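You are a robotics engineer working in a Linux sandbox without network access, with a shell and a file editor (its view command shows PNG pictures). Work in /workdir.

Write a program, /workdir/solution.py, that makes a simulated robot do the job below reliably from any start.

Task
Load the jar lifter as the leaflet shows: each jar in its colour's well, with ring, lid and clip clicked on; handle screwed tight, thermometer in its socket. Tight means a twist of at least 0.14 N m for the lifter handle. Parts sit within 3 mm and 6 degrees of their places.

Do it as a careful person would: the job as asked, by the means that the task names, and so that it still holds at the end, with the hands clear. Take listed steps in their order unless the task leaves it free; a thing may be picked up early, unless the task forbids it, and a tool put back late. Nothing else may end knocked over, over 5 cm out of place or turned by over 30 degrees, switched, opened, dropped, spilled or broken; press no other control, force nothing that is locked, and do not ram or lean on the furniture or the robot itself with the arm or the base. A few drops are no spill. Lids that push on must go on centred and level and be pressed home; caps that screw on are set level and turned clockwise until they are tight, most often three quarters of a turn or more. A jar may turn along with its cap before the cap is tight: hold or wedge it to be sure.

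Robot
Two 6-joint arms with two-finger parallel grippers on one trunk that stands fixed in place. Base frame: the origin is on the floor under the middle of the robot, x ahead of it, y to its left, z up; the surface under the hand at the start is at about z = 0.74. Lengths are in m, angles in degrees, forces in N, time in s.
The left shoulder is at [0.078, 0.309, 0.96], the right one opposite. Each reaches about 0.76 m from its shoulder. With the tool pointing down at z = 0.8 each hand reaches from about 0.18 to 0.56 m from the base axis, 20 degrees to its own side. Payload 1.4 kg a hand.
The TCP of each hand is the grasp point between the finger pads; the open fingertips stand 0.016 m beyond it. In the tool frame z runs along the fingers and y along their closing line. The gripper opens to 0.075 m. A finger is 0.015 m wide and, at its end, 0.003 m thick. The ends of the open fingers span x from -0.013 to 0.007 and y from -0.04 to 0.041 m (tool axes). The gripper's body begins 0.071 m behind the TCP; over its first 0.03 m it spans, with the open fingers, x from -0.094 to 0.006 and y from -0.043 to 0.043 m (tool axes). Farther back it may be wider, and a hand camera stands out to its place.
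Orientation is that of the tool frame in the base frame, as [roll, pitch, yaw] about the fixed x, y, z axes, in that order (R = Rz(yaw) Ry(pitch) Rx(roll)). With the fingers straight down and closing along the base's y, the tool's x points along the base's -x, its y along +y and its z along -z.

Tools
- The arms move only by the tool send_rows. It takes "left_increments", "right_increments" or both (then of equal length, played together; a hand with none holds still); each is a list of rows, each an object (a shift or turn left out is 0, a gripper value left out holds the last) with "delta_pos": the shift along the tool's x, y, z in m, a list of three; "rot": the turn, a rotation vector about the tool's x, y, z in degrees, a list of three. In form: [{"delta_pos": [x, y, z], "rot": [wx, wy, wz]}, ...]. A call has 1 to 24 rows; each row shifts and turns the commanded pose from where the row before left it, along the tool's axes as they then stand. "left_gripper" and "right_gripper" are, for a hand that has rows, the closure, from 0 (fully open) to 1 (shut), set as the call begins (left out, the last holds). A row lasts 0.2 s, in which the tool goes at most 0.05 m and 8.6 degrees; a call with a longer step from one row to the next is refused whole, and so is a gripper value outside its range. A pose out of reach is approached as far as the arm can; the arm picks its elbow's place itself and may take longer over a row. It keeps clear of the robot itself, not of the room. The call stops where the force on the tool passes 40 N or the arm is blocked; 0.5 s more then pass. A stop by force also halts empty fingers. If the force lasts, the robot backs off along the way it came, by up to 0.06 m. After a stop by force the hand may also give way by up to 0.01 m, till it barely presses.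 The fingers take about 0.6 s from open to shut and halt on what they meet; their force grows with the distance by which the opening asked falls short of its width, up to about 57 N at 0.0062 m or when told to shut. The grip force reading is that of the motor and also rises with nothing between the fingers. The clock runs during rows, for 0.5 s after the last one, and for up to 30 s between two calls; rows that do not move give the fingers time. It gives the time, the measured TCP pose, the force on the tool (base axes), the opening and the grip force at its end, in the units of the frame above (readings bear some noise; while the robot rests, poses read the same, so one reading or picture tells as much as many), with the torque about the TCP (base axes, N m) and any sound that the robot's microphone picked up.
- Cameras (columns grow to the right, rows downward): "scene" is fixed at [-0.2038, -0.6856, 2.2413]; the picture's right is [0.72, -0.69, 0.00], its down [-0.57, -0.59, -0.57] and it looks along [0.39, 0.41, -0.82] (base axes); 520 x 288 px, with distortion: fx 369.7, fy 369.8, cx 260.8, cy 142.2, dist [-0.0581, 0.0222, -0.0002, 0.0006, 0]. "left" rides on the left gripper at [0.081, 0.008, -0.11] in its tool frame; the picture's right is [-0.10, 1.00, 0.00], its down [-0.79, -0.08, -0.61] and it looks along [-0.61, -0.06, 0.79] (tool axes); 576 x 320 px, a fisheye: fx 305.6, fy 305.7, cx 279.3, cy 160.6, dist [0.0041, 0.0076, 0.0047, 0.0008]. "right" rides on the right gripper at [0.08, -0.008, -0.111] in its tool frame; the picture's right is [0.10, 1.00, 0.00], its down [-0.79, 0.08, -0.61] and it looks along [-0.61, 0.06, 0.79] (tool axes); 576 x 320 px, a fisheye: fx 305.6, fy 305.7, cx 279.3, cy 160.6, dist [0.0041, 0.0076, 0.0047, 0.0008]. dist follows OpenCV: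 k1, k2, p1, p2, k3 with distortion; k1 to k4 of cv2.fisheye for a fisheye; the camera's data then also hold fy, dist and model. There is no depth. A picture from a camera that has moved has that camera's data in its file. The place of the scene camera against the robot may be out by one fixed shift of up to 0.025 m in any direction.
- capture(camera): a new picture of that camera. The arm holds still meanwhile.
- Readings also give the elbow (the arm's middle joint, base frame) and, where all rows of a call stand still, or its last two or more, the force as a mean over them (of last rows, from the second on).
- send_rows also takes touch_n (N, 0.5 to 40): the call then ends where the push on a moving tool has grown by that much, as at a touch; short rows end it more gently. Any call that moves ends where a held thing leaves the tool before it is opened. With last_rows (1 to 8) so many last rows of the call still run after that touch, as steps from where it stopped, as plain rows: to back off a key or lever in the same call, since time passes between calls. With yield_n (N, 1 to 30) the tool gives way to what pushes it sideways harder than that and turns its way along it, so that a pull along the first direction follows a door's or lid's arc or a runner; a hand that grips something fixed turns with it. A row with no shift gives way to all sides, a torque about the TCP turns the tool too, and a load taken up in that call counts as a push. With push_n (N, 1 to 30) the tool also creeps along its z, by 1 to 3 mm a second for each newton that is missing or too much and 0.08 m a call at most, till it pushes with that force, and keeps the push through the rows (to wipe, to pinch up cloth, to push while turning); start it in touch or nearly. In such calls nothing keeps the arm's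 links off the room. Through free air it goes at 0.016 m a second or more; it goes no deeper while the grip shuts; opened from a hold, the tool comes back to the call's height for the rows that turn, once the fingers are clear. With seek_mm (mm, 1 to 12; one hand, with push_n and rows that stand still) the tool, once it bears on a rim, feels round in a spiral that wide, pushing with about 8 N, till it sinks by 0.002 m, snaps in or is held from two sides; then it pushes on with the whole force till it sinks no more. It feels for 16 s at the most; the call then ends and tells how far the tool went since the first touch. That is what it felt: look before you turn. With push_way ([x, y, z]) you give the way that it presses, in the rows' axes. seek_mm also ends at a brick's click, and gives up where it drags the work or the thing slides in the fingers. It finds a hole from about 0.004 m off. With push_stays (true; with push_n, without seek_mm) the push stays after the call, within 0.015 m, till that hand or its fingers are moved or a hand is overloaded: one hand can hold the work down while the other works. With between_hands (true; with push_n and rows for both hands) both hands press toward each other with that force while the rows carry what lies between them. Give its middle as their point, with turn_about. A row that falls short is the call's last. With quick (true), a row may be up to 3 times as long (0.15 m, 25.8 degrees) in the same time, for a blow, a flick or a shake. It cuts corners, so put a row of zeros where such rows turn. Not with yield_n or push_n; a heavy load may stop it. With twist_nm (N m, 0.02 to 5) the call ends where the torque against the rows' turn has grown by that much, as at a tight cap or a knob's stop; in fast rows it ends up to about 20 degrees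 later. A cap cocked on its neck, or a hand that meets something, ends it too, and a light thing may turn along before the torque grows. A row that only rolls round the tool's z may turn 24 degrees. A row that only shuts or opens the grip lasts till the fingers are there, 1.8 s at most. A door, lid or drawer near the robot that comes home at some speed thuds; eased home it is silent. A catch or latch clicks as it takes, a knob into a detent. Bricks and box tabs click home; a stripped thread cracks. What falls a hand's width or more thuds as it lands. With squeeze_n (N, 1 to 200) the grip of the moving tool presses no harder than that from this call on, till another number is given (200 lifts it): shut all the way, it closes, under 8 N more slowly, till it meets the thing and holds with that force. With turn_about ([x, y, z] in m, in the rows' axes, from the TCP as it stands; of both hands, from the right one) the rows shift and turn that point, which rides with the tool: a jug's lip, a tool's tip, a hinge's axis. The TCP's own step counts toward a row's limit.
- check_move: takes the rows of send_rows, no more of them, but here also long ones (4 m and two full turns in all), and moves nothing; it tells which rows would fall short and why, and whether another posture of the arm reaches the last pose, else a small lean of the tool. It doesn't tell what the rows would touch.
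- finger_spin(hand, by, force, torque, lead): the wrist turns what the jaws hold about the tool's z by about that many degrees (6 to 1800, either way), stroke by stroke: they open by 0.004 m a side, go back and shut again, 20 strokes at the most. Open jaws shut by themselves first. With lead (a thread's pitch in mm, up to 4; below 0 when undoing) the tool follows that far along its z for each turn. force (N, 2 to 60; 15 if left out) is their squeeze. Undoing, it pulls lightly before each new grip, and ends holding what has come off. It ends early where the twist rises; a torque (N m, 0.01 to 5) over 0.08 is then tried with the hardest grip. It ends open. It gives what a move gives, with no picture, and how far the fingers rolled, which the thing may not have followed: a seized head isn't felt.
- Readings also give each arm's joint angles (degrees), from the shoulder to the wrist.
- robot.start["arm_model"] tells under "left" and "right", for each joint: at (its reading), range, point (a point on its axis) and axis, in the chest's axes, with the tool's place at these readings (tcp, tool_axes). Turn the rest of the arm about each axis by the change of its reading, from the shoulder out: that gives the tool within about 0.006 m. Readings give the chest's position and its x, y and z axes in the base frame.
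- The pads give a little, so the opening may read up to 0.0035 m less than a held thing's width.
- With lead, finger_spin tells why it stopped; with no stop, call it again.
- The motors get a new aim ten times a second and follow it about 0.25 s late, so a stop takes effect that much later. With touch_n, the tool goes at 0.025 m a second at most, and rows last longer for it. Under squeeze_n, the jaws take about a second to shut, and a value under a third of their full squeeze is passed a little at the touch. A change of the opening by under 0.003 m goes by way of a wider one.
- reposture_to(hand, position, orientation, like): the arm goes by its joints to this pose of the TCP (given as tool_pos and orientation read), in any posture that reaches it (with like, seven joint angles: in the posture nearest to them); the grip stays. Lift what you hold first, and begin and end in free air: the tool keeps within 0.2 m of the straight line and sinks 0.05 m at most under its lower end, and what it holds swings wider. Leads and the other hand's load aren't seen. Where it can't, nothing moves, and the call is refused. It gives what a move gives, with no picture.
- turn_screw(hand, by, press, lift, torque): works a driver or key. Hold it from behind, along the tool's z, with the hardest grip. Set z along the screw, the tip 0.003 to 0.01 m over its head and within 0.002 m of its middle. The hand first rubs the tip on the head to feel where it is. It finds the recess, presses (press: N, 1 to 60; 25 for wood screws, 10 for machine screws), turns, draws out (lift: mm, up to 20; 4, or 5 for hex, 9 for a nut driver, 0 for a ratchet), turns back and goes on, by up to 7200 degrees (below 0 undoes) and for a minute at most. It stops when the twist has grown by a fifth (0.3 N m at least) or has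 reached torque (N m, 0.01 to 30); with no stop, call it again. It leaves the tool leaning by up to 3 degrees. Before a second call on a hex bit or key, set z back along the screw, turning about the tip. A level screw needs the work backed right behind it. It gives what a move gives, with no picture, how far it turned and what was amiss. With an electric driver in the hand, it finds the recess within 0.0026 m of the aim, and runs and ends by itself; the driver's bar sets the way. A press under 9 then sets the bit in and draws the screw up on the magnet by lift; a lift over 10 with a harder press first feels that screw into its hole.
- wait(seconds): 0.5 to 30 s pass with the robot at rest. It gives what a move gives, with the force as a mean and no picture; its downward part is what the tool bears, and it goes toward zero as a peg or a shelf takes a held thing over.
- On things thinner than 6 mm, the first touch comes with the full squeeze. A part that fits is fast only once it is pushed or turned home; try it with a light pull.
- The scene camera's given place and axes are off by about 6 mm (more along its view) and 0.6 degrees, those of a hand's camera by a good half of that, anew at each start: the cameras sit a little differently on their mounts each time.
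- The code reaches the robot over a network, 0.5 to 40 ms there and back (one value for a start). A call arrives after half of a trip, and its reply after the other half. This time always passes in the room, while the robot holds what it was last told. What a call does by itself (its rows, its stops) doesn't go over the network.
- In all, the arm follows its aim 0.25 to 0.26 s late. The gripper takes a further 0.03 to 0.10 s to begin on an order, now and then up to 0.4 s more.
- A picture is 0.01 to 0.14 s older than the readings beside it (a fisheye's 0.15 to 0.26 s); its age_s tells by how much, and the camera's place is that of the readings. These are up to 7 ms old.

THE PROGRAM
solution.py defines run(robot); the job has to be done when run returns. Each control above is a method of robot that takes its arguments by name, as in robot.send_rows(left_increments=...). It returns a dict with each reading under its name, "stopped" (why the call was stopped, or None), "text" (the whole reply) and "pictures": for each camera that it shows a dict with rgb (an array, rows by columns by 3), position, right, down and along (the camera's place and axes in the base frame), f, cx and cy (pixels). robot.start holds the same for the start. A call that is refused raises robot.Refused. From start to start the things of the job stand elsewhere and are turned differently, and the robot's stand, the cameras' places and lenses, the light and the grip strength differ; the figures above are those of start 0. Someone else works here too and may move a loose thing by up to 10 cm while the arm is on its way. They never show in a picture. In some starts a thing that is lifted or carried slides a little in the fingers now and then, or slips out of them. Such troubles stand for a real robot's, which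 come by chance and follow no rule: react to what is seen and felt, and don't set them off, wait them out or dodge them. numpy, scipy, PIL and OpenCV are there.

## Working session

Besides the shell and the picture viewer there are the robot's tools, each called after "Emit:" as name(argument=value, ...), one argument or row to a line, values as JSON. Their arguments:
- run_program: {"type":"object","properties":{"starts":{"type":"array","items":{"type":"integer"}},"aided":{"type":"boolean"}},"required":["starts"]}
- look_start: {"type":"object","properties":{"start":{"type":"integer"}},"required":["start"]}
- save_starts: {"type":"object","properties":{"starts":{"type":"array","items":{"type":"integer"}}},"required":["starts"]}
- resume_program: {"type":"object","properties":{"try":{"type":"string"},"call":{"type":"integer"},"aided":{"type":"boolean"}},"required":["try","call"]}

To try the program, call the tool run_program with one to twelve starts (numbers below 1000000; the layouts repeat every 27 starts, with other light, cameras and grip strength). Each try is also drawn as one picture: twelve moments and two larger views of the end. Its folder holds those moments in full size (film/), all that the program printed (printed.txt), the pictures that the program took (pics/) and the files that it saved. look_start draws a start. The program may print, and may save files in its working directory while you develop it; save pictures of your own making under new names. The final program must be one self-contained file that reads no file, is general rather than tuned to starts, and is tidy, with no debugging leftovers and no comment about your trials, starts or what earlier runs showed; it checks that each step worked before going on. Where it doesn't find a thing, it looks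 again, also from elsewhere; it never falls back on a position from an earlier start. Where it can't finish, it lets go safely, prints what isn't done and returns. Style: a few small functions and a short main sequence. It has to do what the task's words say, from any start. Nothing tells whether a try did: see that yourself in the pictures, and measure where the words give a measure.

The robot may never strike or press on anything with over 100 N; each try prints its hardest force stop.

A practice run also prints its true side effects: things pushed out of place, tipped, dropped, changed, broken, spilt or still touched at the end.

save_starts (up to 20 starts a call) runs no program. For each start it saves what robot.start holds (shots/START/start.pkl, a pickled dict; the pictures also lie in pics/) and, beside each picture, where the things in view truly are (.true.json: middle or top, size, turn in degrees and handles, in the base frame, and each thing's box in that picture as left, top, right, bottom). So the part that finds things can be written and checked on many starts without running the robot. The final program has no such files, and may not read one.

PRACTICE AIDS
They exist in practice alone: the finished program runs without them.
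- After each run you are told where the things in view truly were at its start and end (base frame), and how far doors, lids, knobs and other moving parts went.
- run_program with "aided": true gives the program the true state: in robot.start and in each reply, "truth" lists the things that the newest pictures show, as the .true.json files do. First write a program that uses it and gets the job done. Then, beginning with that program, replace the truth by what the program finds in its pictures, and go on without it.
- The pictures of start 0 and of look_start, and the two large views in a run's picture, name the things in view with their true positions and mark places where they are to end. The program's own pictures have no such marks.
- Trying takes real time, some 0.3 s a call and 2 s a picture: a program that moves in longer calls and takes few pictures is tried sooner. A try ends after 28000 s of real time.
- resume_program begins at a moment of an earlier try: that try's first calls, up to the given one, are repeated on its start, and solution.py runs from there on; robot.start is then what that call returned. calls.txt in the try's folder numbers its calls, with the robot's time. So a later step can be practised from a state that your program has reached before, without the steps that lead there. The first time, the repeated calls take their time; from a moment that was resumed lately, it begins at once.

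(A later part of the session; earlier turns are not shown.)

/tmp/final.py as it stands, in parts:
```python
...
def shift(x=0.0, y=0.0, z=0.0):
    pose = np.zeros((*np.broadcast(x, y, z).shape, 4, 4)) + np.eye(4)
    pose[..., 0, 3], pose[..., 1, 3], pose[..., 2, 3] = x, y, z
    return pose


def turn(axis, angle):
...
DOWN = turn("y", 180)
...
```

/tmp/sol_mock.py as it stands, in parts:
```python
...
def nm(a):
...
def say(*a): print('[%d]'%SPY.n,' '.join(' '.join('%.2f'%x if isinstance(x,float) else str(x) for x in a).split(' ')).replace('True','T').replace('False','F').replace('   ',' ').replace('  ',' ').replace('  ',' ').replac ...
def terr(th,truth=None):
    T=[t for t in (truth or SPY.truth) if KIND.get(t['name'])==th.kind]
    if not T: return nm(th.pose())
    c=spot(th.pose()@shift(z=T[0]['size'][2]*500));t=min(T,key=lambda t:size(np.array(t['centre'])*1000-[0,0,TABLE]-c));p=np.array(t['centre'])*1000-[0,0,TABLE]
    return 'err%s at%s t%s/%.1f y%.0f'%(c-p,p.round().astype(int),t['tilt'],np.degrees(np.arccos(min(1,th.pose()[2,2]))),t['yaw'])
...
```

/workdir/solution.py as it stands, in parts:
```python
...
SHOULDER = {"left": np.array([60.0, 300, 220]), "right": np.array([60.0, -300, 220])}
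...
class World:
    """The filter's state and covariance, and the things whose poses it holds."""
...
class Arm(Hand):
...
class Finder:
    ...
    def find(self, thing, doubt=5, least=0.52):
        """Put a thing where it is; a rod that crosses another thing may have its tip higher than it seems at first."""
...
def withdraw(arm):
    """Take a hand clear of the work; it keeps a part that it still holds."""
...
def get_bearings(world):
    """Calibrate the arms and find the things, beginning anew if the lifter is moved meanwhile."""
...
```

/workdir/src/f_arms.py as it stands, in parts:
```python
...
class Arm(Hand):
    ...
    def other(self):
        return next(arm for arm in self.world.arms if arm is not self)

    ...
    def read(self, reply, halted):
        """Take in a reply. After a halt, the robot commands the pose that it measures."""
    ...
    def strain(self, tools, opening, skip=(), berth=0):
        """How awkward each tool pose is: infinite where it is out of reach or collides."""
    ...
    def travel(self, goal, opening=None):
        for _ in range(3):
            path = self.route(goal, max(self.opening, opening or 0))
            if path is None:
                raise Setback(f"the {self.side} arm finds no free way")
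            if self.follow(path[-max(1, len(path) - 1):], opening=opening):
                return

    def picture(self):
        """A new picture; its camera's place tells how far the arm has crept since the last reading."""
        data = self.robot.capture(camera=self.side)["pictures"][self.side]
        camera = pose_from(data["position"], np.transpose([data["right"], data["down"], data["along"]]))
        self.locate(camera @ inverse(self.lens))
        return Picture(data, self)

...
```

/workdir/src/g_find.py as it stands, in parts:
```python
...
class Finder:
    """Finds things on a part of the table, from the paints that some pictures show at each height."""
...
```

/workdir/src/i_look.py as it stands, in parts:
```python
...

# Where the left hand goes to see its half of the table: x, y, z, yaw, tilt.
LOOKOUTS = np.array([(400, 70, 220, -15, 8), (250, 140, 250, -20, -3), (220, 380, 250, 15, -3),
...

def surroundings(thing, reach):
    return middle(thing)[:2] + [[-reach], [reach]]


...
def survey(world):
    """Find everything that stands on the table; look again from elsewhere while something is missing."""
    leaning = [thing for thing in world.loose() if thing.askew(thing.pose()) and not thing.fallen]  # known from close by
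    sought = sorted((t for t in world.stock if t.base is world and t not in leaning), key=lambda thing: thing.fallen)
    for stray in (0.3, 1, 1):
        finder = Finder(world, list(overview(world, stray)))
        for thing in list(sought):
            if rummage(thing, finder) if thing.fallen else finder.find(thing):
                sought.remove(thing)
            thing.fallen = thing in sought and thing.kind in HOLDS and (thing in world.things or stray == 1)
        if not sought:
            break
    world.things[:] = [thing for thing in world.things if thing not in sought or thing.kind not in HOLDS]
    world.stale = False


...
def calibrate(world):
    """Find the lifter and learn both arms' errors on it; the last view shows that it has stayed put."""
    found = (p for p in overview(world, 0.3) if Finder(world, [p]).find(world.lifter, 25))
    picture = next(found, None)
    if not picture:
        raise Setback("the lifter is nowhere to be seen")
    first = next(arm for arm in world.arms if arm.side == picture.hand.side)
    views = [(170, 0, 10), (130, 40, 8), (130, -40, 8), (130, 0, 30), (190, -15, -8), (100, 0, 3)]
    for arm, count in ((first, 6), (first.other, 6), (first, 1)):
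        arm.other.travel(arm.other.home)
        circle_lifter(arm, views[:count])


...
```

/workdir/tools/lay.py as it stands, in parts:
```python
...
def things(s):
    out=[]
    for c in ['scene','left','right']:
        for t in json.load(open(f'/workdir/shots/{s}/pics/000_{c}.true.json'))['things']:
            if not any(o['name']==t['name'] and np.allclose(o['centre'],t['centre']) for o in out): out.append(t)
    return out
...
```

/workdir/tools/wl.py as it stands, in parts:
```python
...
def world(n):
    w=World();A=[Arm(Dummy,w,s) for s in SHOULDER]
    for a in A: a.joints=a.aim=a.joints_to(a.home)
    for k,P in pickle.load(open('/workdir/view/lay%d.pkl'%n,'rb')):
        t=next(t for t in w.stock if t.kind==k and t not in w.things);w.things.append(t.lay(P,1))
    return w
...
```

```bash
cd /workdir && cat src/f_arms.py
```

```text
# ----------------------------------------------------------------------------------------- arms

BAND = np.array([0.3, 0.75, 0.3, 0.4, 0.3, 0.3])  # friction lets each joint trail its aim by so much
SCATTER = np.array([0.13, 0.15, 0.3, 0.3, 0.25, 0.2])  # and stops it so unevenly
DROOP = np.repeat([16, 3.5], 3)  # the most by which the tool comes to rest off its command
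SUBSETS = np.array(list(itertools.product((0, 1), repeat=6))[1:])


class Setback(Exception):
    """A step did not work; it may be tried again."""

    weight = 1


class Impasse(Setback):
    """A part can't be found or can't be reached; trying again seldom helps."""

    weight = 3


def links(chain):
    """Points along the forearm and the wrist's motor."""
    forearm = np.linspace(spot(chain[2] @ shift(60, 0, 60)), spot(chain[3]), 6)
    return np.stack([*forearm, *(spot(chain[4] @ shift(x)) for x in (0, 40, 78))], -2)


def margin(points):
    """The clearance that points on the gripper need; it grows from the fingertips back."""
    return 1 + 0.04 * (16 - points[:, 2])


def detours(ends, rises):
    """Joint paths between two stances: straight, or rising at some shares of the way, and then also astray."""
    rng, options = np.random.default_rng(0), [ends]
    for lift, share, stray in itertools.product(range(0, 200, 22), rises, (0, 0.1, 0.3, 1)):
        foot = ends[0] + (ends[1] - ends[0]) * np.minimum(1, share * np.array([1, 1, 0, 2, 2, 2]))
        over = [foot, ends[1]] + stray * rng.uniform([-25, -200, 0, -30, -20, -15], [25, 60, 0, 30, 20, 15], (2, 6))
        over[:, 2] = min(440, ends[:, 2].max() + lift)
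        over[:, 1] = over[:, 1].clip(120, np.sqrt(508**2 - over[:, 2] ** 2))
        options.append([ends[0], foot, *over, ends[1]])
    for stances in options:
        legs = [np.linspace(a, b, 1 + int(np.ceil(size((b - a) / [2.5, 20, 20, 6, 4, 4]))))[1:]
                for a, b in itertools.pairwise(stances)]
        yield limited(joints_at(np.vstack([ends[0], *legs])))


class Arm(Hand):
    def __init__(self, robot, world, side):
        super().__init__(world, side)
        self.robot, self.held, self.chances, self.heard = robot, None, 0, ""
        self.read(robot.start, True)
        self.body = Thing(world, "hand", gripper(75)).put(self, self.pose(), 0.01)
        self.fingers = Thing(world, "fingers", gripper(75)).put(self, self.pose(), 0.01)
        self.home = shift(200, 500 * self.sign, 260) @ turn("z", 55 * self.sign) @ DOWN
        world.arms.append(self)
        world.things.append(self.body)

    @property
    def other(self):
        return next(arm for arm in self.world.arms if arm is not self)

    def grasp(self):
        """The pose of the held part in the tool's frame."""
        return inverse(self.pose()) @ self.held.pose()

    def read(self, reply, halted):
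        """Take in a reply. After a halt, the robot commands the pose that it measures."""
        axes = Rotation.from_euler("xyz", reply[self.side + "_orientation"], degrees=True).as_matrix()
        tool = pose_from(reply[self.side + "_tool_pos"], axes)
        self.reply, self.opening = reply, reply[self.side + "_opening"] * 1000
        self.heard += reply.get("heard") or ""
        if halted:
            self.command, self.aim, self.droop = tool, joints_for(self.side, tool), np.zeros(6)
        self.locate(tool)

    def send(self, path=(), opening=None, **options):
        """Play a path of joint aims as rows, and come to rest. A nearly straight elbow must move slowly, or it swings."""
        aims = [self.aim]
        for aim in path:
            step = step_between(*frames(self.side, np.array([aims[-1], aim]))[6])
            elbow = abs(aim[2] - aims[-1][2]) / max(0.5, ((aim[2] + aims[-1][2] + 152) / 56) ** 3)
            aims += list(np.linspace(aims[-1], aim, 2 + int(max(size(step[:3]) / 40, size(step[3:]) / 6.5, elbow)))[1:])
        aims += aims[-1:] * 2
        tools = np.array([self.command, *nudged(frames(self.side, np.array(aims[1:]))[6], self.droop)])
        rows = [{"delta_pos": (step[:3] / 1000).tolist(), "rot": step[3:].tolist()}
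                for step in step_between(np.eye(4), inverse(tools[:-1]) @ tools[1:])]
        if opening is not None:
            options[self.side + "_gripper"] = float(np.clip(1 - opening / 75, 0, 1))
        for first in range(0, len(rows), 24):
            try:
                reply = self.robot.send_rows(**{self.side + "_increments": rows[first:first + 24]}, **options)
            except self.robot.Refused as refusal:
                raise Setback(f"a move was refused: {refusal}") from None
            self.aim, self.command = aims[:first + 25][-1], tools[:first + 25][-1]
            halted = reply["stopped"] or "out of reach" in reply["text"]
            self.read(reply, halted)
            self.body.solids = gripper(round(self.opening))
            if self.held and self.opening < 1.5:
                raise Setback(f"the {self.held.kind} slipped out")
            if halted:
                return False
        return True

    def grip(self, opening, squeeze=200):
        self.send([self.aim] * 5, opening, squeeze_n=squeeze)

    def follow(self, path, free=True, **options):
        """Lead the joints along a path, ahead of their friction; in free air, learn how they droop."""
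        path = limited(path)
        ways = np.sign(np.diff([self.joints, *path], axis=0).round(3))
        arrived = self.send(path + BAND * ways, **options)
        if free and self.reply["stopped"]:
            raise Setback(f"the {self.side} arm {self.reply['stopped']}")
        if free and arrived:
            lag = step_between(*frames(self.side, np.array([self.joints, path[-1]]))[6])
            self.droop = np.clip(self.droop + np.clip(0.6 * lag, -DROOP / 4, DROOP / 4), -DROOP, DROOP)
        return arrived

    def glide(self, goal, pace=8, **options):
        """Move the tool in a straight line, by so many mm a row."""
        step = step_between(self.pose(), goal)
        shares = np.linspace(0, 1, 2 + int(size(step * [1, 1, 1, 2, 2, 2]) / pace))
        path = self.joints_to(nudged(self.pose(), shares[:, None] * step))
        self.follow(path[1:] - path[0] + self.joints, **options)

    def settle(self, goal, allowed, point=np.eye(4), tries=5):
        """Twitch as few joints as will do, until a point on the tool is as near its goal as allowed.

        Sideways errors are those that would be left if the shoulder alone brought the point to the goal's height.
        Tells how many twitches it took.
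        """
        for n in range(tries):
            here = self.frames_at(self.joints + np.eye(7, 6, -1))[6] @ point
            slopes, weights = step_between(here[0], here[1:]), np.eye(6) / allowed
            weights[2, :2] = -slopes[1, :2] / slopes[1, 2] / allowed[:2]
            error, slopes = step_between(self.pose() @ point, goal @ point) @ weights, slopes @ weights
            steps = error @ np.linalg.pinv(SUBSETS[:, :, None] * slopes)
            cost = size(error - steps @ slopes) ** 2 + SUBSETS @ (SCATTER * size(slopes)) ** 2 + size(steps / 5) ** 2
            if error @ error < max(1, min(cost.min() / 2, 3)):
                return n
            self.follow([self.joints + steps[cost.argmin()] / max(1, abs(steps[cost.argmin()]).max() / 3)])
        return tries

    def dipped(self, joints, depth):
        """Joint angles that have the tool so much lower by the shoulder alone, which keeps it from straying."""
        reach = size((spot(frames(self.side, joints)[6]) - SHOULDER[self.side])[:2]) - 20
        return joints + np.multiply.outer(angle(depth, reach), np.arange(6) == 1)

    def windup(self, force, point):
        """How far the joints' aims must lead them for the arm to bear on a point with a force."""
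        return torques(self.frames_at(self.joints), point, force) / STIFFNESS

    def press(self, force, point):
        lead = self.windup([0, 0, -force], point)
        self.send(np.linspace(self.aim, self.joints + lead + BAND * np.tanh(2 * lead / BAND), 4)[1:])

    def room(self, joints, opening, skip=()):
        """The clearance to spare at these joint angles: for the fingertips with their load, and for the rest of the arm."""
        chain, points = self.frames_at(joints), probes(round(opening))
        margins = margin(points)
        if self.held and self.held not in skip:
            load = moved(inverse(self.pose()) @ self.held.pose(), thinned(self.held.skin, 8))
            points, margins = np.vstack([points, load]), np.append(margins, np.ones(len(load)))
        points, margins = np.concatenate([moved(chain[6], points), links(chain)], -2), np.append(margins, [42] * 9)
        gaps = self.world.gaps(points, (self.body, self.held, *skip))
        if self.other.body not in skip:
            gaps = np.minimum(gaps, size(points[..., None, :] - links(self.other.frames_at(self.other.joints))).min(-1) - 45)
        return np.stack([(gaps - margins)[..., group].min(-1) for group in (margins < 2.3, margins >= 2.3)], -1)

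    def strain(self, tools, opening, skip=(), berth=0):
        """How awkward each tool pose is: infinite where it is out of reach or collides."""
        joints = self.joints_to(tools)
        cost, able = np.full(tools.shape[:-2], np.inf), slack(joints) > 0
        room = self.room(joints[able], opening, skip) - berth
        tightness = np.exp(-room.clip(0) / [3, 5]) @ [1, 2] + np.exp(-slack(joints[able]) / 5)
        cost[able] = np.where(room.min(-1) > 0, tightness, np.inf)
        return cost + ((joints[..., 2] + 35).clip(None, 0) / 20) ** 2 + (joints[..., 4] / 80) ** 2

    def route(self, goal, opening):
        """A short joint path to a pose that leaves room, or None. A load is carried low, lest it fall far."""
        ends = stance_for(self.side, frames(self.side, np.array([self.joints, self.joints_to(goal)]))[6])
        paths, best, least = list(detours(ends, (0, 0.3, 0.5, 0.7) if self.held else (0, 0))), None, np.inf
        tolls = [np.sum(2 + bool(self.held) * frames(self.side, path)[6][:, 2, 3] / 40) for path in paths]
        for n in itertools.takewhile(lambda n: tolls[n] < least, np.argsort(tolls, kind="stable")):
            room, steps = self.room(paths[n], opening), 1.5 * np.arange(len(paths[n]))[:, None]
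            wanted = np.minimum(room[0] + steps, room[-1] + steps[::-1]).clip(None, 18)
            lack = np.max((wanted - room) / np.where(room > 2, 4, 1), initial=0)
            if lack < 4 and tolls[n] + 25 * lack**2 < least:
                best, least = paths[n], tolls[n] + 25 * lack**2
        return best

    def travel(self, goal, opening=None):
        for _ in range(3):
            path = self.route(goal, max(self.opening, opening or 0))
            if path is None:
                raise Setback(f"the {self.side} arm finds no free way")
            if self.follow(path[-max(1, len(path) - 1):], opening=opening):
                return

    def picture(self):
        """A new picture; its camera's place tells how far the arm has crept since the last reading."""
        data = self.robot.capture(camera=self.side)["pictures"][self.side]
        camera = pose_from(data["position"], np.transpose([data["right"], data["down"], data["along"]]))
        self.locate(camera @ inverse(self.lens))
        return Picture(data, self)

    def fit_fingers(self, picture):
        """Learn from the fingers' outline how the camera sits on its mount."""
        self.fingers.solids = [Wire(np.vstack([f[0, 2], f[:3, 3]])) for f in (finger(s, self.opening) for s in (-1, 1))]
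        sight(picture, self.fingers)

    def look(self, *things):
        """Take a picture, and tell for each thing whether it was where it should be."""
        picture = self.picture()
        self.world.lifter.jolt(0.15)
        return [sight(picture, thing) for thing in things]
```

```bash
cd /workdir && python3 - <<'E'
p='src/i_look.py';s=open(p).read()
a=s.index('# Where the left hand goes');b=s.index('def surroundings')
s=s[:a]+'''# Where the left hand goes to see its half of the table, and to see behind far things: x, y, z, yaw, tilt, roll.
LOOKOUTS = [(400, 70, 220, -15, 8, 0), (250, 140, 250, -20, -3, 0), (220, 380, 250, 15, -3, 0),
            (400, 440, 240, 20, 3, 0), (470, 250, 220, -5, 10, 0)]
OUTPOSTS = [(570, 120, 200, -18, 25, -80), (600, 400, 200, 5, 30, 80)]


def overview(world, thorough=False):
    """Pictures of the whole table from near the lookouts, or from farther off them and from the outposts."""
    posts = LOOKOUTS + OUTPOSTS * thorough
    for arm in world.arms:
        arm.other.travel(arm.other.home)
        for post in posts:
            stray = world.random.uniform([0, -50, 0, -20, 0], [50, 50, 20, 20, 12])
            x, y, z, yaw, tilt = post[:5] + stray * (1 if thorough and post in LOOKOUTS else 0.3)
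            tool = shift(x, y * arm.sign, z) @ turn("z", yaw * arm.sign) @ turn("y", -tilt) @ DOWN
            tool = tool @ turn("z", post[5] * arm.sign)
            if np.isfinite(arm.strain(tool[None], 75, berth=10)):
                arm.travel(tool, 0)
                yield arm.picture()


'''+s[b:]
s=s.replace('''    for stray in (0.3, 1, 1):
        finder = Finder(world, list(overview(world, stray)))''','''    for thorough in (False, True, True):
        finder = Finder(world, list(overview(world, thorough)))''')
s=s.replace("(thing in world.things or stray == 1)","(thing in world.things or thorough)")
s=s.replace("overview(world, 0.3)","overview(world)")
open(p,'w').write(s)
E
grep -n "overview\|LOOKOUTS" src/*.py exp/*.py tools/mock2.py; cat exp/dev.py | head -120; cat exp/none.py
```

```text
src/i_look.py:5:LOOKOUTS = [(400, 70, 220, -15, 8, 0), (250, 140, 250, -20, -3, 0), (220, 380, 250, 15, -3, 0),
src/i_look.py:10:def overview(world, thorough=False):
src/i_look.py:12:    posts = LOOKOUTS + OUTPOSTS * thorough
src/i_look.py:17:            x, y, z, yaw, tilt = post[:5] + stray * (1 if thorough and post in LOOKOUTS else 0.3)
src/i_look.py:53:        finder = Finder(world, list(overview(world, thorough)))
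src/i_look.py:81:    found = (p for p in overview(world) if Finder(world, [p]).find(world.lifter, 25))

# ---- dev tail
import pickle, sys, traceback, copyreg, time, gzip
np.set_printoptions(precision=1,suppress=True,linewidth=200,floatmode='fixed',legacy='1.25')
FRUITS={k:v[0] for k,v in JARS.items()}
KIND={'jar lifter':'lifter','bottled plum jar':'plum jar','bottled apricot jar':'apricot jar','bottled gooseberry jar':'gooseberry jar','rubber ring':'ring','bottling lid':'lid','spring clip':'clip','lifter handle':'handle','bottling thermometer':'thermometer','ring board':'board','drilled block':'block'}
def true_pose(t):
    c=np.array(t['centre'])*1000-[0,0,TABLE];k=KIND[t['name']]
    return shift(*c)@turn('z',t['yaw'])@turn('x',t['tilt'] if k in('handle','thermometer') and t['tilt']>60 else 0)@shift(z=-t['size'][2]*500)
def objects(w): return [w]+w.arms+[a.body for a in w.arms]+[a.fingers for a in w.arms]+w.things[:1]+w.stock
def freeze(w):
    O=objects(w);ids={id(o):i for i,o in enumerate(O)}
    A=[{k:(ids.get(id(v)) if k=='held' else v) for k,v in vars(a).items() if k not in('robot','world','body','fingers','reply')} for a in w.arms]
    T=[{k:(ids.get(id(v),0) if k=='base' else v) for k,v in vars(t).items() if k not in('world','solids','skin')} for t in O[3:]]
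    return dict(stale=w.stale,state=w.state,cov=w.cov,arms=A,all=T,known=[ids[id(t)] for t in w.things],rng=w.random.bit_generator.state)
def unfreeze(d,robot):
    w=World();A=[Arm(robot,w,s) for s in SHOULDER];O=objects(w)
    for a,v in zip(A,d['arms']): vars(a).update(v);a.held=O[v['held']] if v['held'] else None;a.body.solids=gripper(round(a.opening))
    for t,v in zip(O[3:],d['all']): vars(t).update(v);t.base=O[v['base']]
    w.state,w.cov,w.things=d['state'],d['cov'],[O[i] for i in d['known']];w.random.bit_generator.state=d['rng'];w.stale=d.get('stale',False);return w
def nm(a):
    if isinstance(a,Thing): return a.kind+('%d'%(a.world.stock.index(a)%3) if a.kind in('ring','lid','clip') else '')
    if isinstance(a,Hand): return a.side[0].upper()
    if isinstance(a,Picture): return 'pic'+nm(a.hand)
    if isinstance(a,Grasp): return '<%s w%d lean%.0f c%.1f>'%(nm(a.arm),a.hold.width,angle(-a.tool[2,0],-a.tool[2,2]),a.cost)
    if isinstance(a,Seat): return '['+a.kind+'/'+a.base.kind[:4]+']'
    if isinstance(a,np.ndarray): return str(spot(a).round().astype(int)) if a.shape==(4,4) else str(a) if a.size<9 else '..'
    if isinstance(a,(list,tuple)): return '('+' '.join(map(nm,a))+')' if len(a)<6 else '..'
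    return '%.2f'%a if isinstance(a,float) else str(a) if isinstance(a,(int,str,bool,np.bool_,type(None))) else ''
def traced(f):
    def g(*a,**k):
        say('>',f.__name__,*map(nm,a))
        try: r=f(*a,**k)
        except Setback as e:
            if not hasattr(e,'told'): e.told=1;say('SETBACK',f.__name__,e)
            raise
        if r is not None: say('<',f.__name__,nm(r))
        return r
    return g
def instrument():
    G=globals()
    for n in 'rummage haul calibrate survey pick put_down observe insert inspect tighten rake uncover recover release fill clear_away review'.split():
        if n in G: G[n]=traced(G[n])
    winit=World.__init__
    def winit2(s): winit(s);SPY.w=s
    World.__init__=winit2
    def after(name,f):
        g=G[name]
        def h(*a,**k):
            n=len(SPY.log);r=g(*a,**k);f(r,SPY.log[n:],*a);return r
        G[name]=h
    off=lambda seat,p:step_between(seat.pose(),p.pose())
    F=lambda a,r:np.array(r.get(a.side+'_mean force',r[a.side+'_force']))
    after('aim',lambda r,L,a,seat,*_:say('AIM',off(seat,a.held),'calls',len(L)))
    after('sway',lambda r,L,a:say('SWAY',r))
    after('rub',lambda r,L,a,seat,f,_:say('RUB',f,off(seat,a.held)))
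    for n in('press_home','catch_thread'): after(n,lambda r,L,a,seat,*_:say('HOME',r,off(seat,a.held),'Fz',np.array([F(a,l[2])[2] for l in L]),a.heard))
    after('insert',lambda r,L,a,seat:say('SEATED',nm(seat),off(seat,seat.part)))
    after('stroke',lambda r,L,a,s,_,span,sq:say('STROKE',span,sq,[round(100*l[2][a.side+'_torque'][2]) for l in L if l[2][a.side+'_opening']<.034],terr(s.part),terr(s.base).split('at')[-1]))
    after('inspect',lambda r,L,a,seat,p:say('INSPECT',r,off(seat,p)))
    after('approach',lambda r,L,a,t,tool,o:say('AT',step_between(t.pose()@tool,a.pose()),'q',a.joints.round().astype(int),'cant%.0f'%np.degrees(np.arcsin(abs(a.pose()[2,1]))),'droop',a.droop))
    after('clasp',lambda r,L,a,w,sq:None if r else say('CLASP',w,a.opening))
    after('best_shove',lambda r,L,a,t:say('SHOVE',nm(a),'r%.0f'%remoteness(t),'c%.0f'%r[0],r[2][:2],'tilt%.0f'%np.degrees(np.arccos(-r[1][2,2]))))
    find,sight0,init=Finder.find,sight,Match.__init__;last=[0]
    def init2(s,*a): init(s,*a);last.append(s)
    acc=Match.accept
    def acc2(s): acc(s);s.taken=1
    Match.accept=acc2
    merits=[0];check=Finder.check;Finder.check=lambda s,t:merits.append(check(s,t)) or merits[-1]
    def find2(s,t,*a,**k): del merits[1:];r=find(s,t,*a,**k);del last[:];say('FIND' if t.fallen else 'find',nm(t),r,'%.2f'%max(merits),terr(t,SPY.all[-200:]) if r else '');return r
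    def sight2(p,t):
        b=t.pose();del last[:];r=sight0(p,t);j=len(last)>1 and hasattr(last[1],'taken');m=last[j]
        if m.seen>.1: say('JOLT m%.2f'%last[0].merit if j else ' see',nm(p.hand),nm(t),r,'m%.2f c%.2f s%.2f z%.1f'%(m.merit,m.colour,m.seen,size(m.z)),step_between(b,t.pose())[:5],terr(t))
        return r
    pinit=Picture.__init__
    def pinit2(s,data,hand):
        pickle.dump(dict(freeze(hand.world),cam=hand.side,pic=data,truth=SPY.truth),gzip.open('snap%04d.pkl'%SPY.n,'wb',1));pinit(s,data,hand)
    Picture.__init__=pinit2
    Finder.find,G['sight'],Match.__init__=find2,sight2,init2
CAP=1800
class Spy:
    def __init__(s,robot):
        global SPY;SPY=s;s.r=robot;s.start=robot.start;s.Refused=robot.Refused;s.n=0;s.truth=robot.start.get('truth',[]);s.all=list(s.truth);s.w=None;s.t=0;s.log=[]
    def __getattr__(s,name):
        def call(**kw):
            if s.n>=CAP: raise RuntimeError('cap')
            r=getattr(s.r,name)(**kw);s.n+=1;s.t=r.get('time',s.t)
            if name=='capture':
                s.truth=r.get('truth') or [];s.all+=s.truth
            else:
                s.log.append((s.n,kw,{k:v for k,v in r.items() if k not in('pictures','truth')}))
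                odd=[l for l in r['text'].split('\n') if 'out of reach' in l or not l.startswith(('left','right','chest','time','stops so','stopped'))]
                if odd or r['stopped']: say('  !!',(r['stopped'] or '')[:90],odd)
            return r
        return call
def say(*a): print('[%d]'%SPY.n,' '.join(' '.join('%.2f'%x if isinstance(x,float) else str(x) for x in a).split(' ')).replace('True','T').replace('False','F').replace('   ',' ').replace('  ',' ').replace('  ',' ').replace('[ ','['),file=open('log.txt','a'))
def terr(th,truth=None):
    T=[t for t in (truth or SPY.truth) if KIND.get(t['name'])==th.kind]
    if not T: return nm(th.pose())
    c=spot(th.pose()@shift(z=T[0]['size'][2]*500));t=min(T,key=lambda t:size(np.array(t['centre'])*1000-[0,0,TABLE]-c));p=np.array(t['centre'])*1000-[0,0,TABLE]
    return 'err%s at%s t%s/%.1f y%.0f'%(c-p,p.round().astype(int),t['tilt'],np.degrees(np.arccos(min(1,th.pose()[2,2]))),t['yaw'])
def from_truth(w,spread=2.):
    TT=[]
    for t in SPY.all[::-1]:
        if t['name'] in KIND and not any(o['name']==t['name'] and np.allclose(o['centre'],t['centre'],atol=0.02) for o in TT): TT.append(t)
    for t in TT:
        k=KIND[t['name']];rod=k in('handle','thermometer');P=true_pose(t)
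        if any(o.kind==k and size(spot(o.pose())-spot(P))<20 for o in w.things): continue
        w.things.append(Thing(w,k).put(w,P,[.3,.3,.05,.02,.02,.4] if k=='lifter' else [spread,spread,1,1,1,1] if rod else [spread,spread,.1,.05,.05,1.5 if k in('clip','block','board') else .01],P@shift(z=100*rod)))
main=run
def run(robot):
    instrument()
    try: main(Spy(robot))
    except Exception as e: say('cap' if str(e)=='cap' else traceback.format_exc()[-700:]);print(repr(e))
    pickle.dump(SPY.log,open('log.pkl','wb'));say('cpu',time.process_time())
```

```bash
cd /workdir && python3 - <<'E'
p='src/i_look.py';s=open(p).read()
a=s.index('def overview');b=s.index('def surroundings')
s=s[:a]+'''def overview(world, thorough=False):
    """Pictures of the whole table from near the lookouts, or from farther off them and from the outposts."""
    for arm in world.arms:
        arm.other.travel(arm.other.home)
        for post in LOOKOUTS + OUTPOSTS * thorough:
            stray = world.random.uniform([0, -50, 0, -20, 0, 0], [50, 50, 20, 20, 12, 0])
            x, y, z, yaw, tilt, roll = stray * (1 if thorough and post in LOOKOUTS else 0.3) + post
            y, yaw, roll = arm.sign * np.array([y, yaw, roll])
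            tool = shift(x, y, z) @ turn("z", yaw) @ turn("y", -tilt) @ DOWN @ turn("z", roll)
            if np.isfinite(arm.strain(tool[None], 75, berth=10)):
                arm.travel(tool, 0)
                yield arm.picture()


'''+s[b:]
open(p,'w').write(s)
E
cat > exp/p9.py <<'E'
def main(robot):
    w=World()
    for s in SHOULDER: Arm(robot,w,s)
    get_bearings(w);say('BEARINGS',[nm(t) for t in w.stock if t not in w.things])
    h=next(t for t in w.stock if t.kind=='handle')
    for n in range(2):
        if h in w.things: w.things.remove(h)
        h.fallen=False
        P=list(overview(w,True));say('ROUND',len(P));Finder(w,P).find(h)
    for a in w.arms: withdraw(a)
E
./mk exp/p9.py && python3 -m py_compile solution.py
```

```text
(no output)
```

Emit:
run_program(
  starts=[1019,47,74,101],
  aided=true,
)

```text
start 1019: the program ran to its end; ended at 455 s after 178 calls; force stops 0; side effects: none; picture: runs/037_start1019/film.png
truly, at the start (base frame, m): jar lifter middle [0.431, -0.006, 0.761], turned -89.0 degrees; bottled plum jar middle [0.297, 0.145, 0.781], turned -2.0 degrees; rubber ring middle [0.35, -0.194, 0.762], turned -70.0 degrees; bottling lid middle [0.694, -0.331, 0.747], turned 99.0 degrees; bottled apricot jar middle [0.558, 0.215, 0.781], turned 119.0 degrees; rubber ring middle [0.38, -0.275, 0.762], turned -70.0 degrees; bottling lid middle [0.613, 0.043, 0.747], turned 109.0 degrees; bottled gooseberry jar middle [0.394, 0.466, 0.781], turned 179.0 degrees; rubber ring middle [0.41, -0.355, 0.762], turned -70.0 degrees; bottling lid middle [0.538, -0.203, 0.747], turned 120.0 degrees; bottling thermometer middle [0.689, -0.246, 0.752], turned 124.0 degrees; spring clip middle [0.627, 0.404, 0.759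], turned -151.0 degrees; spring clip middle [0.473, 0.406, 0.759], turned -123.0 degrees; spring clip middle [0.347, 0.246, 0.759], turned 139.0 degrees; lifter handle middle [0.672, -0.169, 0.752], turned -180.0 degrees; ring board middle [0.38, -0.275, 0.752], turned -70.0 degrees
truly, at the end (base frame, m): jar lifter middle [0.431, -0.006, 0.761], turned -89.0 degrees; bottled plum jar middle [0.297, 0.145, 0.781], turned -2.0 degrees; rubber ring middle [0.35, -0.194, 0.762], turned -70.0 degrees; bottling lid middle [0.694, -0.331, 0.747], turned 99.0 degrees; bottled apricot jar middle [0.558, 0.215, 0.781], turned 119.0 degrees; rubber ring middle [0.38, -0.275, 0.762], turned -70.0 degrees; bottling lid middle [0.613, 0.043, 0.747], turned 109.0 degrees; bottled gooseberry jar middle [0.394, 0.466, 0.781], turned 179.0 degrees; rubber ring middle [0.41, -0.355, 0.762], turned -70.0 degrees; bottling lid middle [0.538, -0.203, 0.747], turned 120.0 degrees; bottling thermometer middle [0.689, -0.246, 0.752], turned 124.0 degrees; spring clip middle [0.627, 0.404, 0.759], turned -151.0 degrees; spring clip middle [0.473, 0.406, 0.759], turned -123.0 degrees; spring clip middle [0.347, 0.246, 0.759], turned 139.0 degrees; lifter handle middle [0.672, -0.169, 0.752], turned -180.0 degrees; ring board middle [0.38, -0.275, 0.752], turned -70.0 degrees

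start 47: the program ran to its end; ended at 454 s after 176 calls; force stops 0; side effects: none; picture: runs/037_start47/film.png
truly, at the start (base frame, m): jar lifter middle [0.431, -0.006, 0.761], turned -89.0 degrees; bottled plum jar middle [0.297, 0.145, 0.781], turned -2.0 degrees; rubber ring middle [0.35, -0.194, 0.762], turned -70.0 degrees; bottling lid middle [0.694, -0.331, 0.747], turned 99.0 degrees; bottled apricot jar middle [0.558, 0.215, 0.781], turned 119.0 degrees; rubber ring middle [0.38, -0.275, 0.762], turned -70.0 degrees; bottling lid middle [0.613, 0.043, 0.747], turned 109.0 degrees; bottled gooseberry jar middle [0.394, 0.466, 0.781], turned 179.0 degrees; rubber ring middle [0.41, -0.355, 0.762], turned -70.0 degrees; bottling lid middle [0.538, -0.203, 0.747], turned 120.0 degrees; bottling thermometer middle [0.689, -0.246, 0.752], turned 124.0 degrees; spring clip middle [0.627, 0.404, 0.759], turned -151.0 degrees; spring clip middle [0.473, 0.406, 0.759], turned -123.0 degrees; spring clip middle [0.347, 0.246, 0.759], turned 139.0 degrees; lifter handle middle [0.672, -0.169, 0.752], turned -180.0 degrees; ring board middle [0.38, -0.275, 0.752], turned -70.0 degrees
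truly, at the end (base frame, m): jar lifter middle [0.431, -0.006, 0.761], turned -89.0 degrees; bottled plum jar middle [0.297, 0.145, 0.781], turned -2.0 degrees; rubber ring middle [0.35, -0.194, 0.762], turned -70.0 degrees; bottling lid middle [0.694, -0.331, 0.747], turned 99.0 degrees; bottled apricot jar middle [0.558, 0.215, 0.781], turned 119.0 degrees; rubber ring middle [0.38, -0.275, 0.762], turned -70.0 degrees; bottling lid middle [0.613, 0.043, 0.747], turned 109.0 degrees; bottled gooseberry jar middle [0.394, 0.466, 0.781], turned 179.0 degrees; rubber ring middle [0.41, -0.355, 0.762], turned -70.0 degrees; bottling lid middle [0.538, -0.203, 0.747], turned 120.0 degrees; bottling thermometer middle [0.689, -0.246, 0.752], turned 124.0 degrees; spring clip middle [0.627, 0.404, 0.759], turned -151.0 degrees; spring clip middle [0.473, 0.406, 0.759], turned -123.0 degrees; spring clip middle [0.347, 0.246, 0.759], turned 139.0 degrees; lifter handle middle [0.672, -0.169, 0.752], turned -180.0 degrees; ring board middle [0.38, -0.275, 0.752], turned -70.0 degrees

start 74: the program ran to its end; ended at 461 s after 178 calls; force stops 0; side effects: none; picture: runs/037_start74/film.png
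truly, at the start (base frame, m): jar lifter middle [0.431, -0.006, 0.761], turned -89.0 degrees; bottled plum jar middle [0.297, 0.145, 0.781], turned -2.0 degrees; rubber ring middle [0.35, -0.194, 0.762], turned -70.0 degrees; bottling lid middle [0.694, -0.331, 0.747], turned 99.0 degrees; bottled apricot jar middle [0.558, 0.215, 0.781], turned 119.0 degrees; rubber ring middle [0.38, -0.275, 0.762], turned -70.0 degrees; bottling lid middle [0.613, 0.043, 0.747], turned 109.0 degrees; bottled gooseberry jar middle [0.394, 0.466, 0.781], turned 179.0 degrees; rubber ring middle [0.41, -0.355, 0.762], turned -70.0 degrees; bottling lid middle [0.538, -0.203, 0.747], turned 120.0 degrees; bottling thermometer middle [0.689, -0.246, 0.752], turned 124.0 degrees; spring clip middle [0.627, 0.404, 0.759], turned -151.0 degrees; spring clip middle [0.473, 0.406, 0.759], turned -123.0 degrees; spring clip middle [0.347, 0.246, 0.759], turned 139.0 degrees; lifter handle middle [0.672, -0.169, 0.752], turned -180.0 degrees; ring board middle [0.38, -0.275, 0.752], turned -70.0 degrees
truly, at the end (base frame, m): jar lifter middle [0.431, -0.006, 0.761], turned -89.0 degrees; bottled plum jar middle [0.297, 0.145, 0.781], turned -2.0 degrees; rubber ring middle [0.35, -0.194, 0.762], turned -70.0 degrees; bottling lid middle [0.694, -0.331, 0.747], turned 99.0 degrees; bottled apricot jar middle [0.558, 0.215, 0.781], turned 119.0 degrees; rubber ring middle [0.38, -0.275, 0.762], turned -70.0 degrees; bottling lid middle [0.613, 0.043, 0.747], turned 109.0 degrees; bottled gooseberry jar middle [0.394, 0.466, 0.781], turned 179.0 degrees; rubber ring middle [0.41, -0.355, 0.762], turned -70.0 degrees; bottling lid middle [0.538, -0.203, 0.747], turned 120.0 degrees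; bottling thermometer middle [0.689, -0.246, 0.752], turned 124.0 degrees; spring clip middle [0.627, 0.404, 0.759], turned -151.0 degrees; spring clip middle [0.473, 0.406, 0.759], turned -123.0 degrees; spring clip middle [0.347, 0.246, 0.759], turned 139.0 degrees; lifter handle middle [0.672, -0.169, 0.752], turned -180.0 degrees; ring board middle [0.38, -0.275, 0.752], turned -70.0 degrees

start 101: the program ran to its end; ended at 461 s after 177 calls; force stops 0; side effects: none; picture: runs/037_start101/film.png
truly, at the start (base frame, m): jar lifter middle [0.431, -0.006, 0.761], turned -89.0 degrees; bottled plum jar middle [0.297, 0.145, 0.781], turned -2.0 degrees; rubber ring middle [0.35, -0.194, 0.762], turned -70.0 degrees; bottling lid middle [0.694, -0.331, 0.747], turned 99.0 degrees; bottled apricot jar middle [0.558, 0.215, 0.781], turned 119.0 degrees; rubber ring middle [0.38, -0.275, 0.762], turned -70.0 degrees; bottling lid middle [0.613, 0.043, 0.747], turned 109.0 degrees; bottled gooseberry jar middle [0.394, 0.466, 0.781], turned 179.0 degrees; rubber ring middle [0.41, -0.355, 0.762], turned -70.0 degrees; bottling lid middle [0.538, -0.203, 0.747], turned 120.0 degrees; bottling thermometer middle [0.689, -0.246, 0.752], turned 124.0 degrees; spring clip middle [0.627, 0.404, 0.759], turned -151.0 degrees; spring clip middle [0.473, 0.406, 0.759], turned -123.0 degrees; spring clip middle [0.347, 0.246, 0.759], turned 139.0 degrees; lifter handle middle [0.672, -0.169, 0.752], turned -180.0 degrees; ring board middle [0.38, -0.275, 0.752], turned -70.0 degrees
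truly, at the end (base frame, m): jar lifter middle [0.431, -0.006, 0.761], turned -89.0 degrees; bottled plum jar middle [0.297, 0.145, 0.781], turned -2.0 degrees; rubber ring middle [0.35, -0.194, 0.762], turned -70.0 degrees; bottling lid middle [0.694, -0.331, 0.747], turned 99.0 degrees; bottled apricot jar middle [0.558, 0.215, 0.781], turned 119.0 degrees; rubber ring middle [0.38, -0.275, 0.762], turned -70.0 degrees; bottling lid middle [0.613, 0.043, 0.747], turned 109.0 degrees; bottled gooseberry jar middle [0.394, 0.466, 0.781], turned 179.0 degrees; rubber ring middle [0.41, -0.355, 0.762], turned -70.0 degrees; bottling lid middle [0.538, -0.203, 0.747], turned 120.0 degrees; bottling thermometer middle [0.689, -0.246, 0.752], turned 124.0 degrees; spring clip middle [0.627, 0.404, 0.759], turned -151.0 degrees; spring clip middle [0.473, 0.406, 0.759], turned -123.0 degrees; spring clip middle [0.347, 0.246, 0.759], turned 139.0 degrees; lifter handle middle [0.672, -0.169, 0.752], turned -180.0 degrees; ring board middle [0.38, -0.275, 0.752], turned -70.0 degrees
```

```bash
cd /workdir && cp bak/final_036.py solution.py; for s in 1019 47 74 101; do echo == $s; grep -iE "find handle|find therm|BEARINGS|ROUND|SETBACK|Error|!!" runs/037_start$s/log.txt | cut -c1-120; done; ls runs/037_start47/pics | grep png | tail -30 | tr '\n' ' '
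```

```text
== 1019
[64] find handle F 0.29 
[64] find thermometer T 0.58 err[-6.3 -1.8 -0.3] at[689 -246 12] t82/82.1 y124
[101] find handle T 0.58 err[-9.2 -1.5 0.8] at[672 -169 12] t86/86.3 y-180
[101] BEARINGS []
[136] ROUND 13
[136] find handle T 0.63 err[-8.6 -1.1 0.8] at[672 -169 12] t86/86.2 y-180
[173] ROUND 14
[173] find handle T 0.57 err[-9.6 -1.0 0.7] at[672 -169 12] t86/86.1 y-180
== 47
[64] find handle F 0.27 
[64] find thermometer T 0.63 err[-7.9 -3.8 -0.3] at[689 -246 12] t82/82.0 y124
[99] find handle T 0.59 err[-9.5 -3.5 1.0] at[672 -169 12] t86/86.5 y-180
[99] BEARINGS []
[134] ROUND 13
[134] find handle T 0.58 err[-15.0 -2.4 11.0] at[672 -169 12] t86/96.3 y-180
[171] ROUND 14
[171] find handle T 0.62 err[-11.0 -3.4 3.8] at[672 -169 12] t86/89.1 y-180
== 74
[64] find handle F 0.39 
[64] find thermometer T 0.64 err[-8.1 -5.8 -0.2] at[689 -246 12] t82/82.1 y124
[101] find handle T 0.58 err[-10.8 -4.9 1.4] at[672 -169 12] t86/86.9 y-180
[101] BEARINGS []
[136] ROUND 13
[136] find handle T 0.63 err[-9.4 -4.3 0.6] at[672 -169 12] t86/86.2 y-180
[173] ROUND 14
[173] find handle T 0.55 err[-10.3 -3.3 1.1] at[672 -169 12] t86/86.6 y-180
== 101
[63] find handle F 0.28 
[63] find thermometer T 0.66 err[-8.9 -5.6 0.3] at[689 -246 12] t82/82.7 y124
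[100] find handle T 0.58 err[-10.9 -4.6 0.8] at[672 -169 12] t86/86.3 y-180
[100] BEARINGS []
[135] ROUND 13
[135] find handle T 0.56 err[-10.1 -4.2 0.4] at[672 -169 12] t86/86.0 y-180
[172] ROUND 14
[172] find handle T 0.54 err[-11.5 -3.7 1.1] at[672 -169 12] t86/86.6 y-180
119_right.png 121_right.png 125_right.png 131_left.png 133_left.png 137_left.png 139_left.png 141_left.png 143_left.png 147_left.png 153_right.png 155_right.png 157_right.png 159_right.png 161_right.png 165_right.png 171_left.png 173_left.png 176_left.png 179_left.png 181_left.png 183_left.png 186_left.png 192_right.png 194_right.png 196_right.png 199_right.png 201_right.png 203_right.png 206_right.png 
```

View /workdir/runs/037_start47/pics/203_right.png

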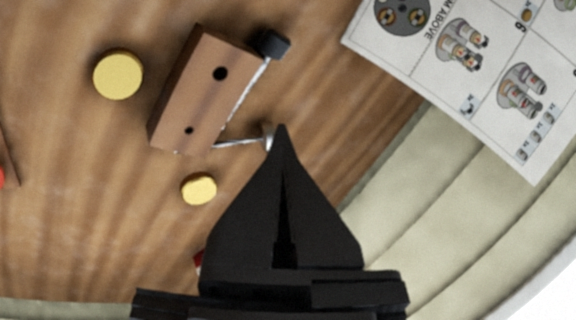

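```bash
cd /workdir && ./mkfinal && diff solution.py bak/final_036.py; md5sum solution.py; cp solution.py bak/final_038.py; rm -rf bak/src_038; cp -r src bak/src_038; awk 'length>125' solution.py | head; grep -nE "open\(|pickle|truth|SPY|say\(" solution.py
```

```text
1276,1279c1276,1278
< # Where the left hand goes to see its half of the table, and to see behind far things: x, y, z, yaw, tilt, roll.
< LOOKOUTS = [(400, 70, 220, -15, 8, 0), (250, 140, 250, -20, -3, 0), (220, 380, 250, 15, -3, 0),
<             (400, 440, 240, 20, 3, 0), (470, 250, 220, -5, 10, 0)]
< OUTPOSTS = [(570, 120, 200, -18, 25, -80), (600, 400, 200, 5, 30, 80)]
---
> # Where the left hand goes to see its half of the table: x, y, z, yaw, tilt.
> LOOKOUTS = np.array([(400, 70, 220, -15, 8), (250, 140, 250, -20, -3), (220, 380, 250, 15, -3),
>                      (400, 440, 240, 20, 3), (470, 250, 220, -5, 10)])
1282,1283c1281,1282
< def overview(world, thorough=False):
<     """Pictures of the whole table from near the lookouts, or from farther off them and from the outposts."""
---
> def overview(world, stray):
>     """Pictures of the whole table, from the lookouts or from places some way off them."""
1286,1290c1285,1286
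<         for post in LOOKOUTS + OUTPOSTS * thorough:
<             stray = world.random.uniform([0, -50, 0, -20, 0, 0], [50, 50, 20, 20, 12, 0])
<             x, y, z, yaw, tilt, roll = stray * (1 if thorough and post in LOOKOUTS else 0.3) + post
<             y, yaw, roll = arm.sign * np.array([y, yaw, roll])
<             tool = shift(x, y, z) @ turn("z", yaw) @ turn("y", -tilt) @ DOWN @ turn("z", roll)
---
>         for x, y, z, yaw, tilt in LOOKOUTS + stray * world.random.uniform([0, -50, 0, -20, 0], [50, 50, 20, 20, 12], (5, 5)):
>             tool = shift(x, y * arm.sign, z) @ turn("z", yaw * arm.sign) @ turn("y", -tilt) @ DOWN
1323,1324c1319,1320
<     for thorough in (False, True, True):
<         finder = Finder(world, list(overview(world, thorough)))
---
>     for stray in (0.3, 1, 1):
>         finder = Finder(world, list(overview(world, stray)))
1328c1324
<             thing.fallen = thing in sought and thing.kind in HOLDS and (thing in world.things or thorough)
---
>             thing.fallen = thing in sought and thing.kind in HOLDS and (thing in world.things or stray == 1)
1352c1348
<     found = (p for p in overview(world) if Finder(world, [p]).find(world.lifter, 25))
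---
>     found = (p for p in overview(world, 0.3) if Finder(world, [p]).find(world.lifter, 25))
8fd7c50b30344dfa9e9ef0c987f8959e  solution.py
```

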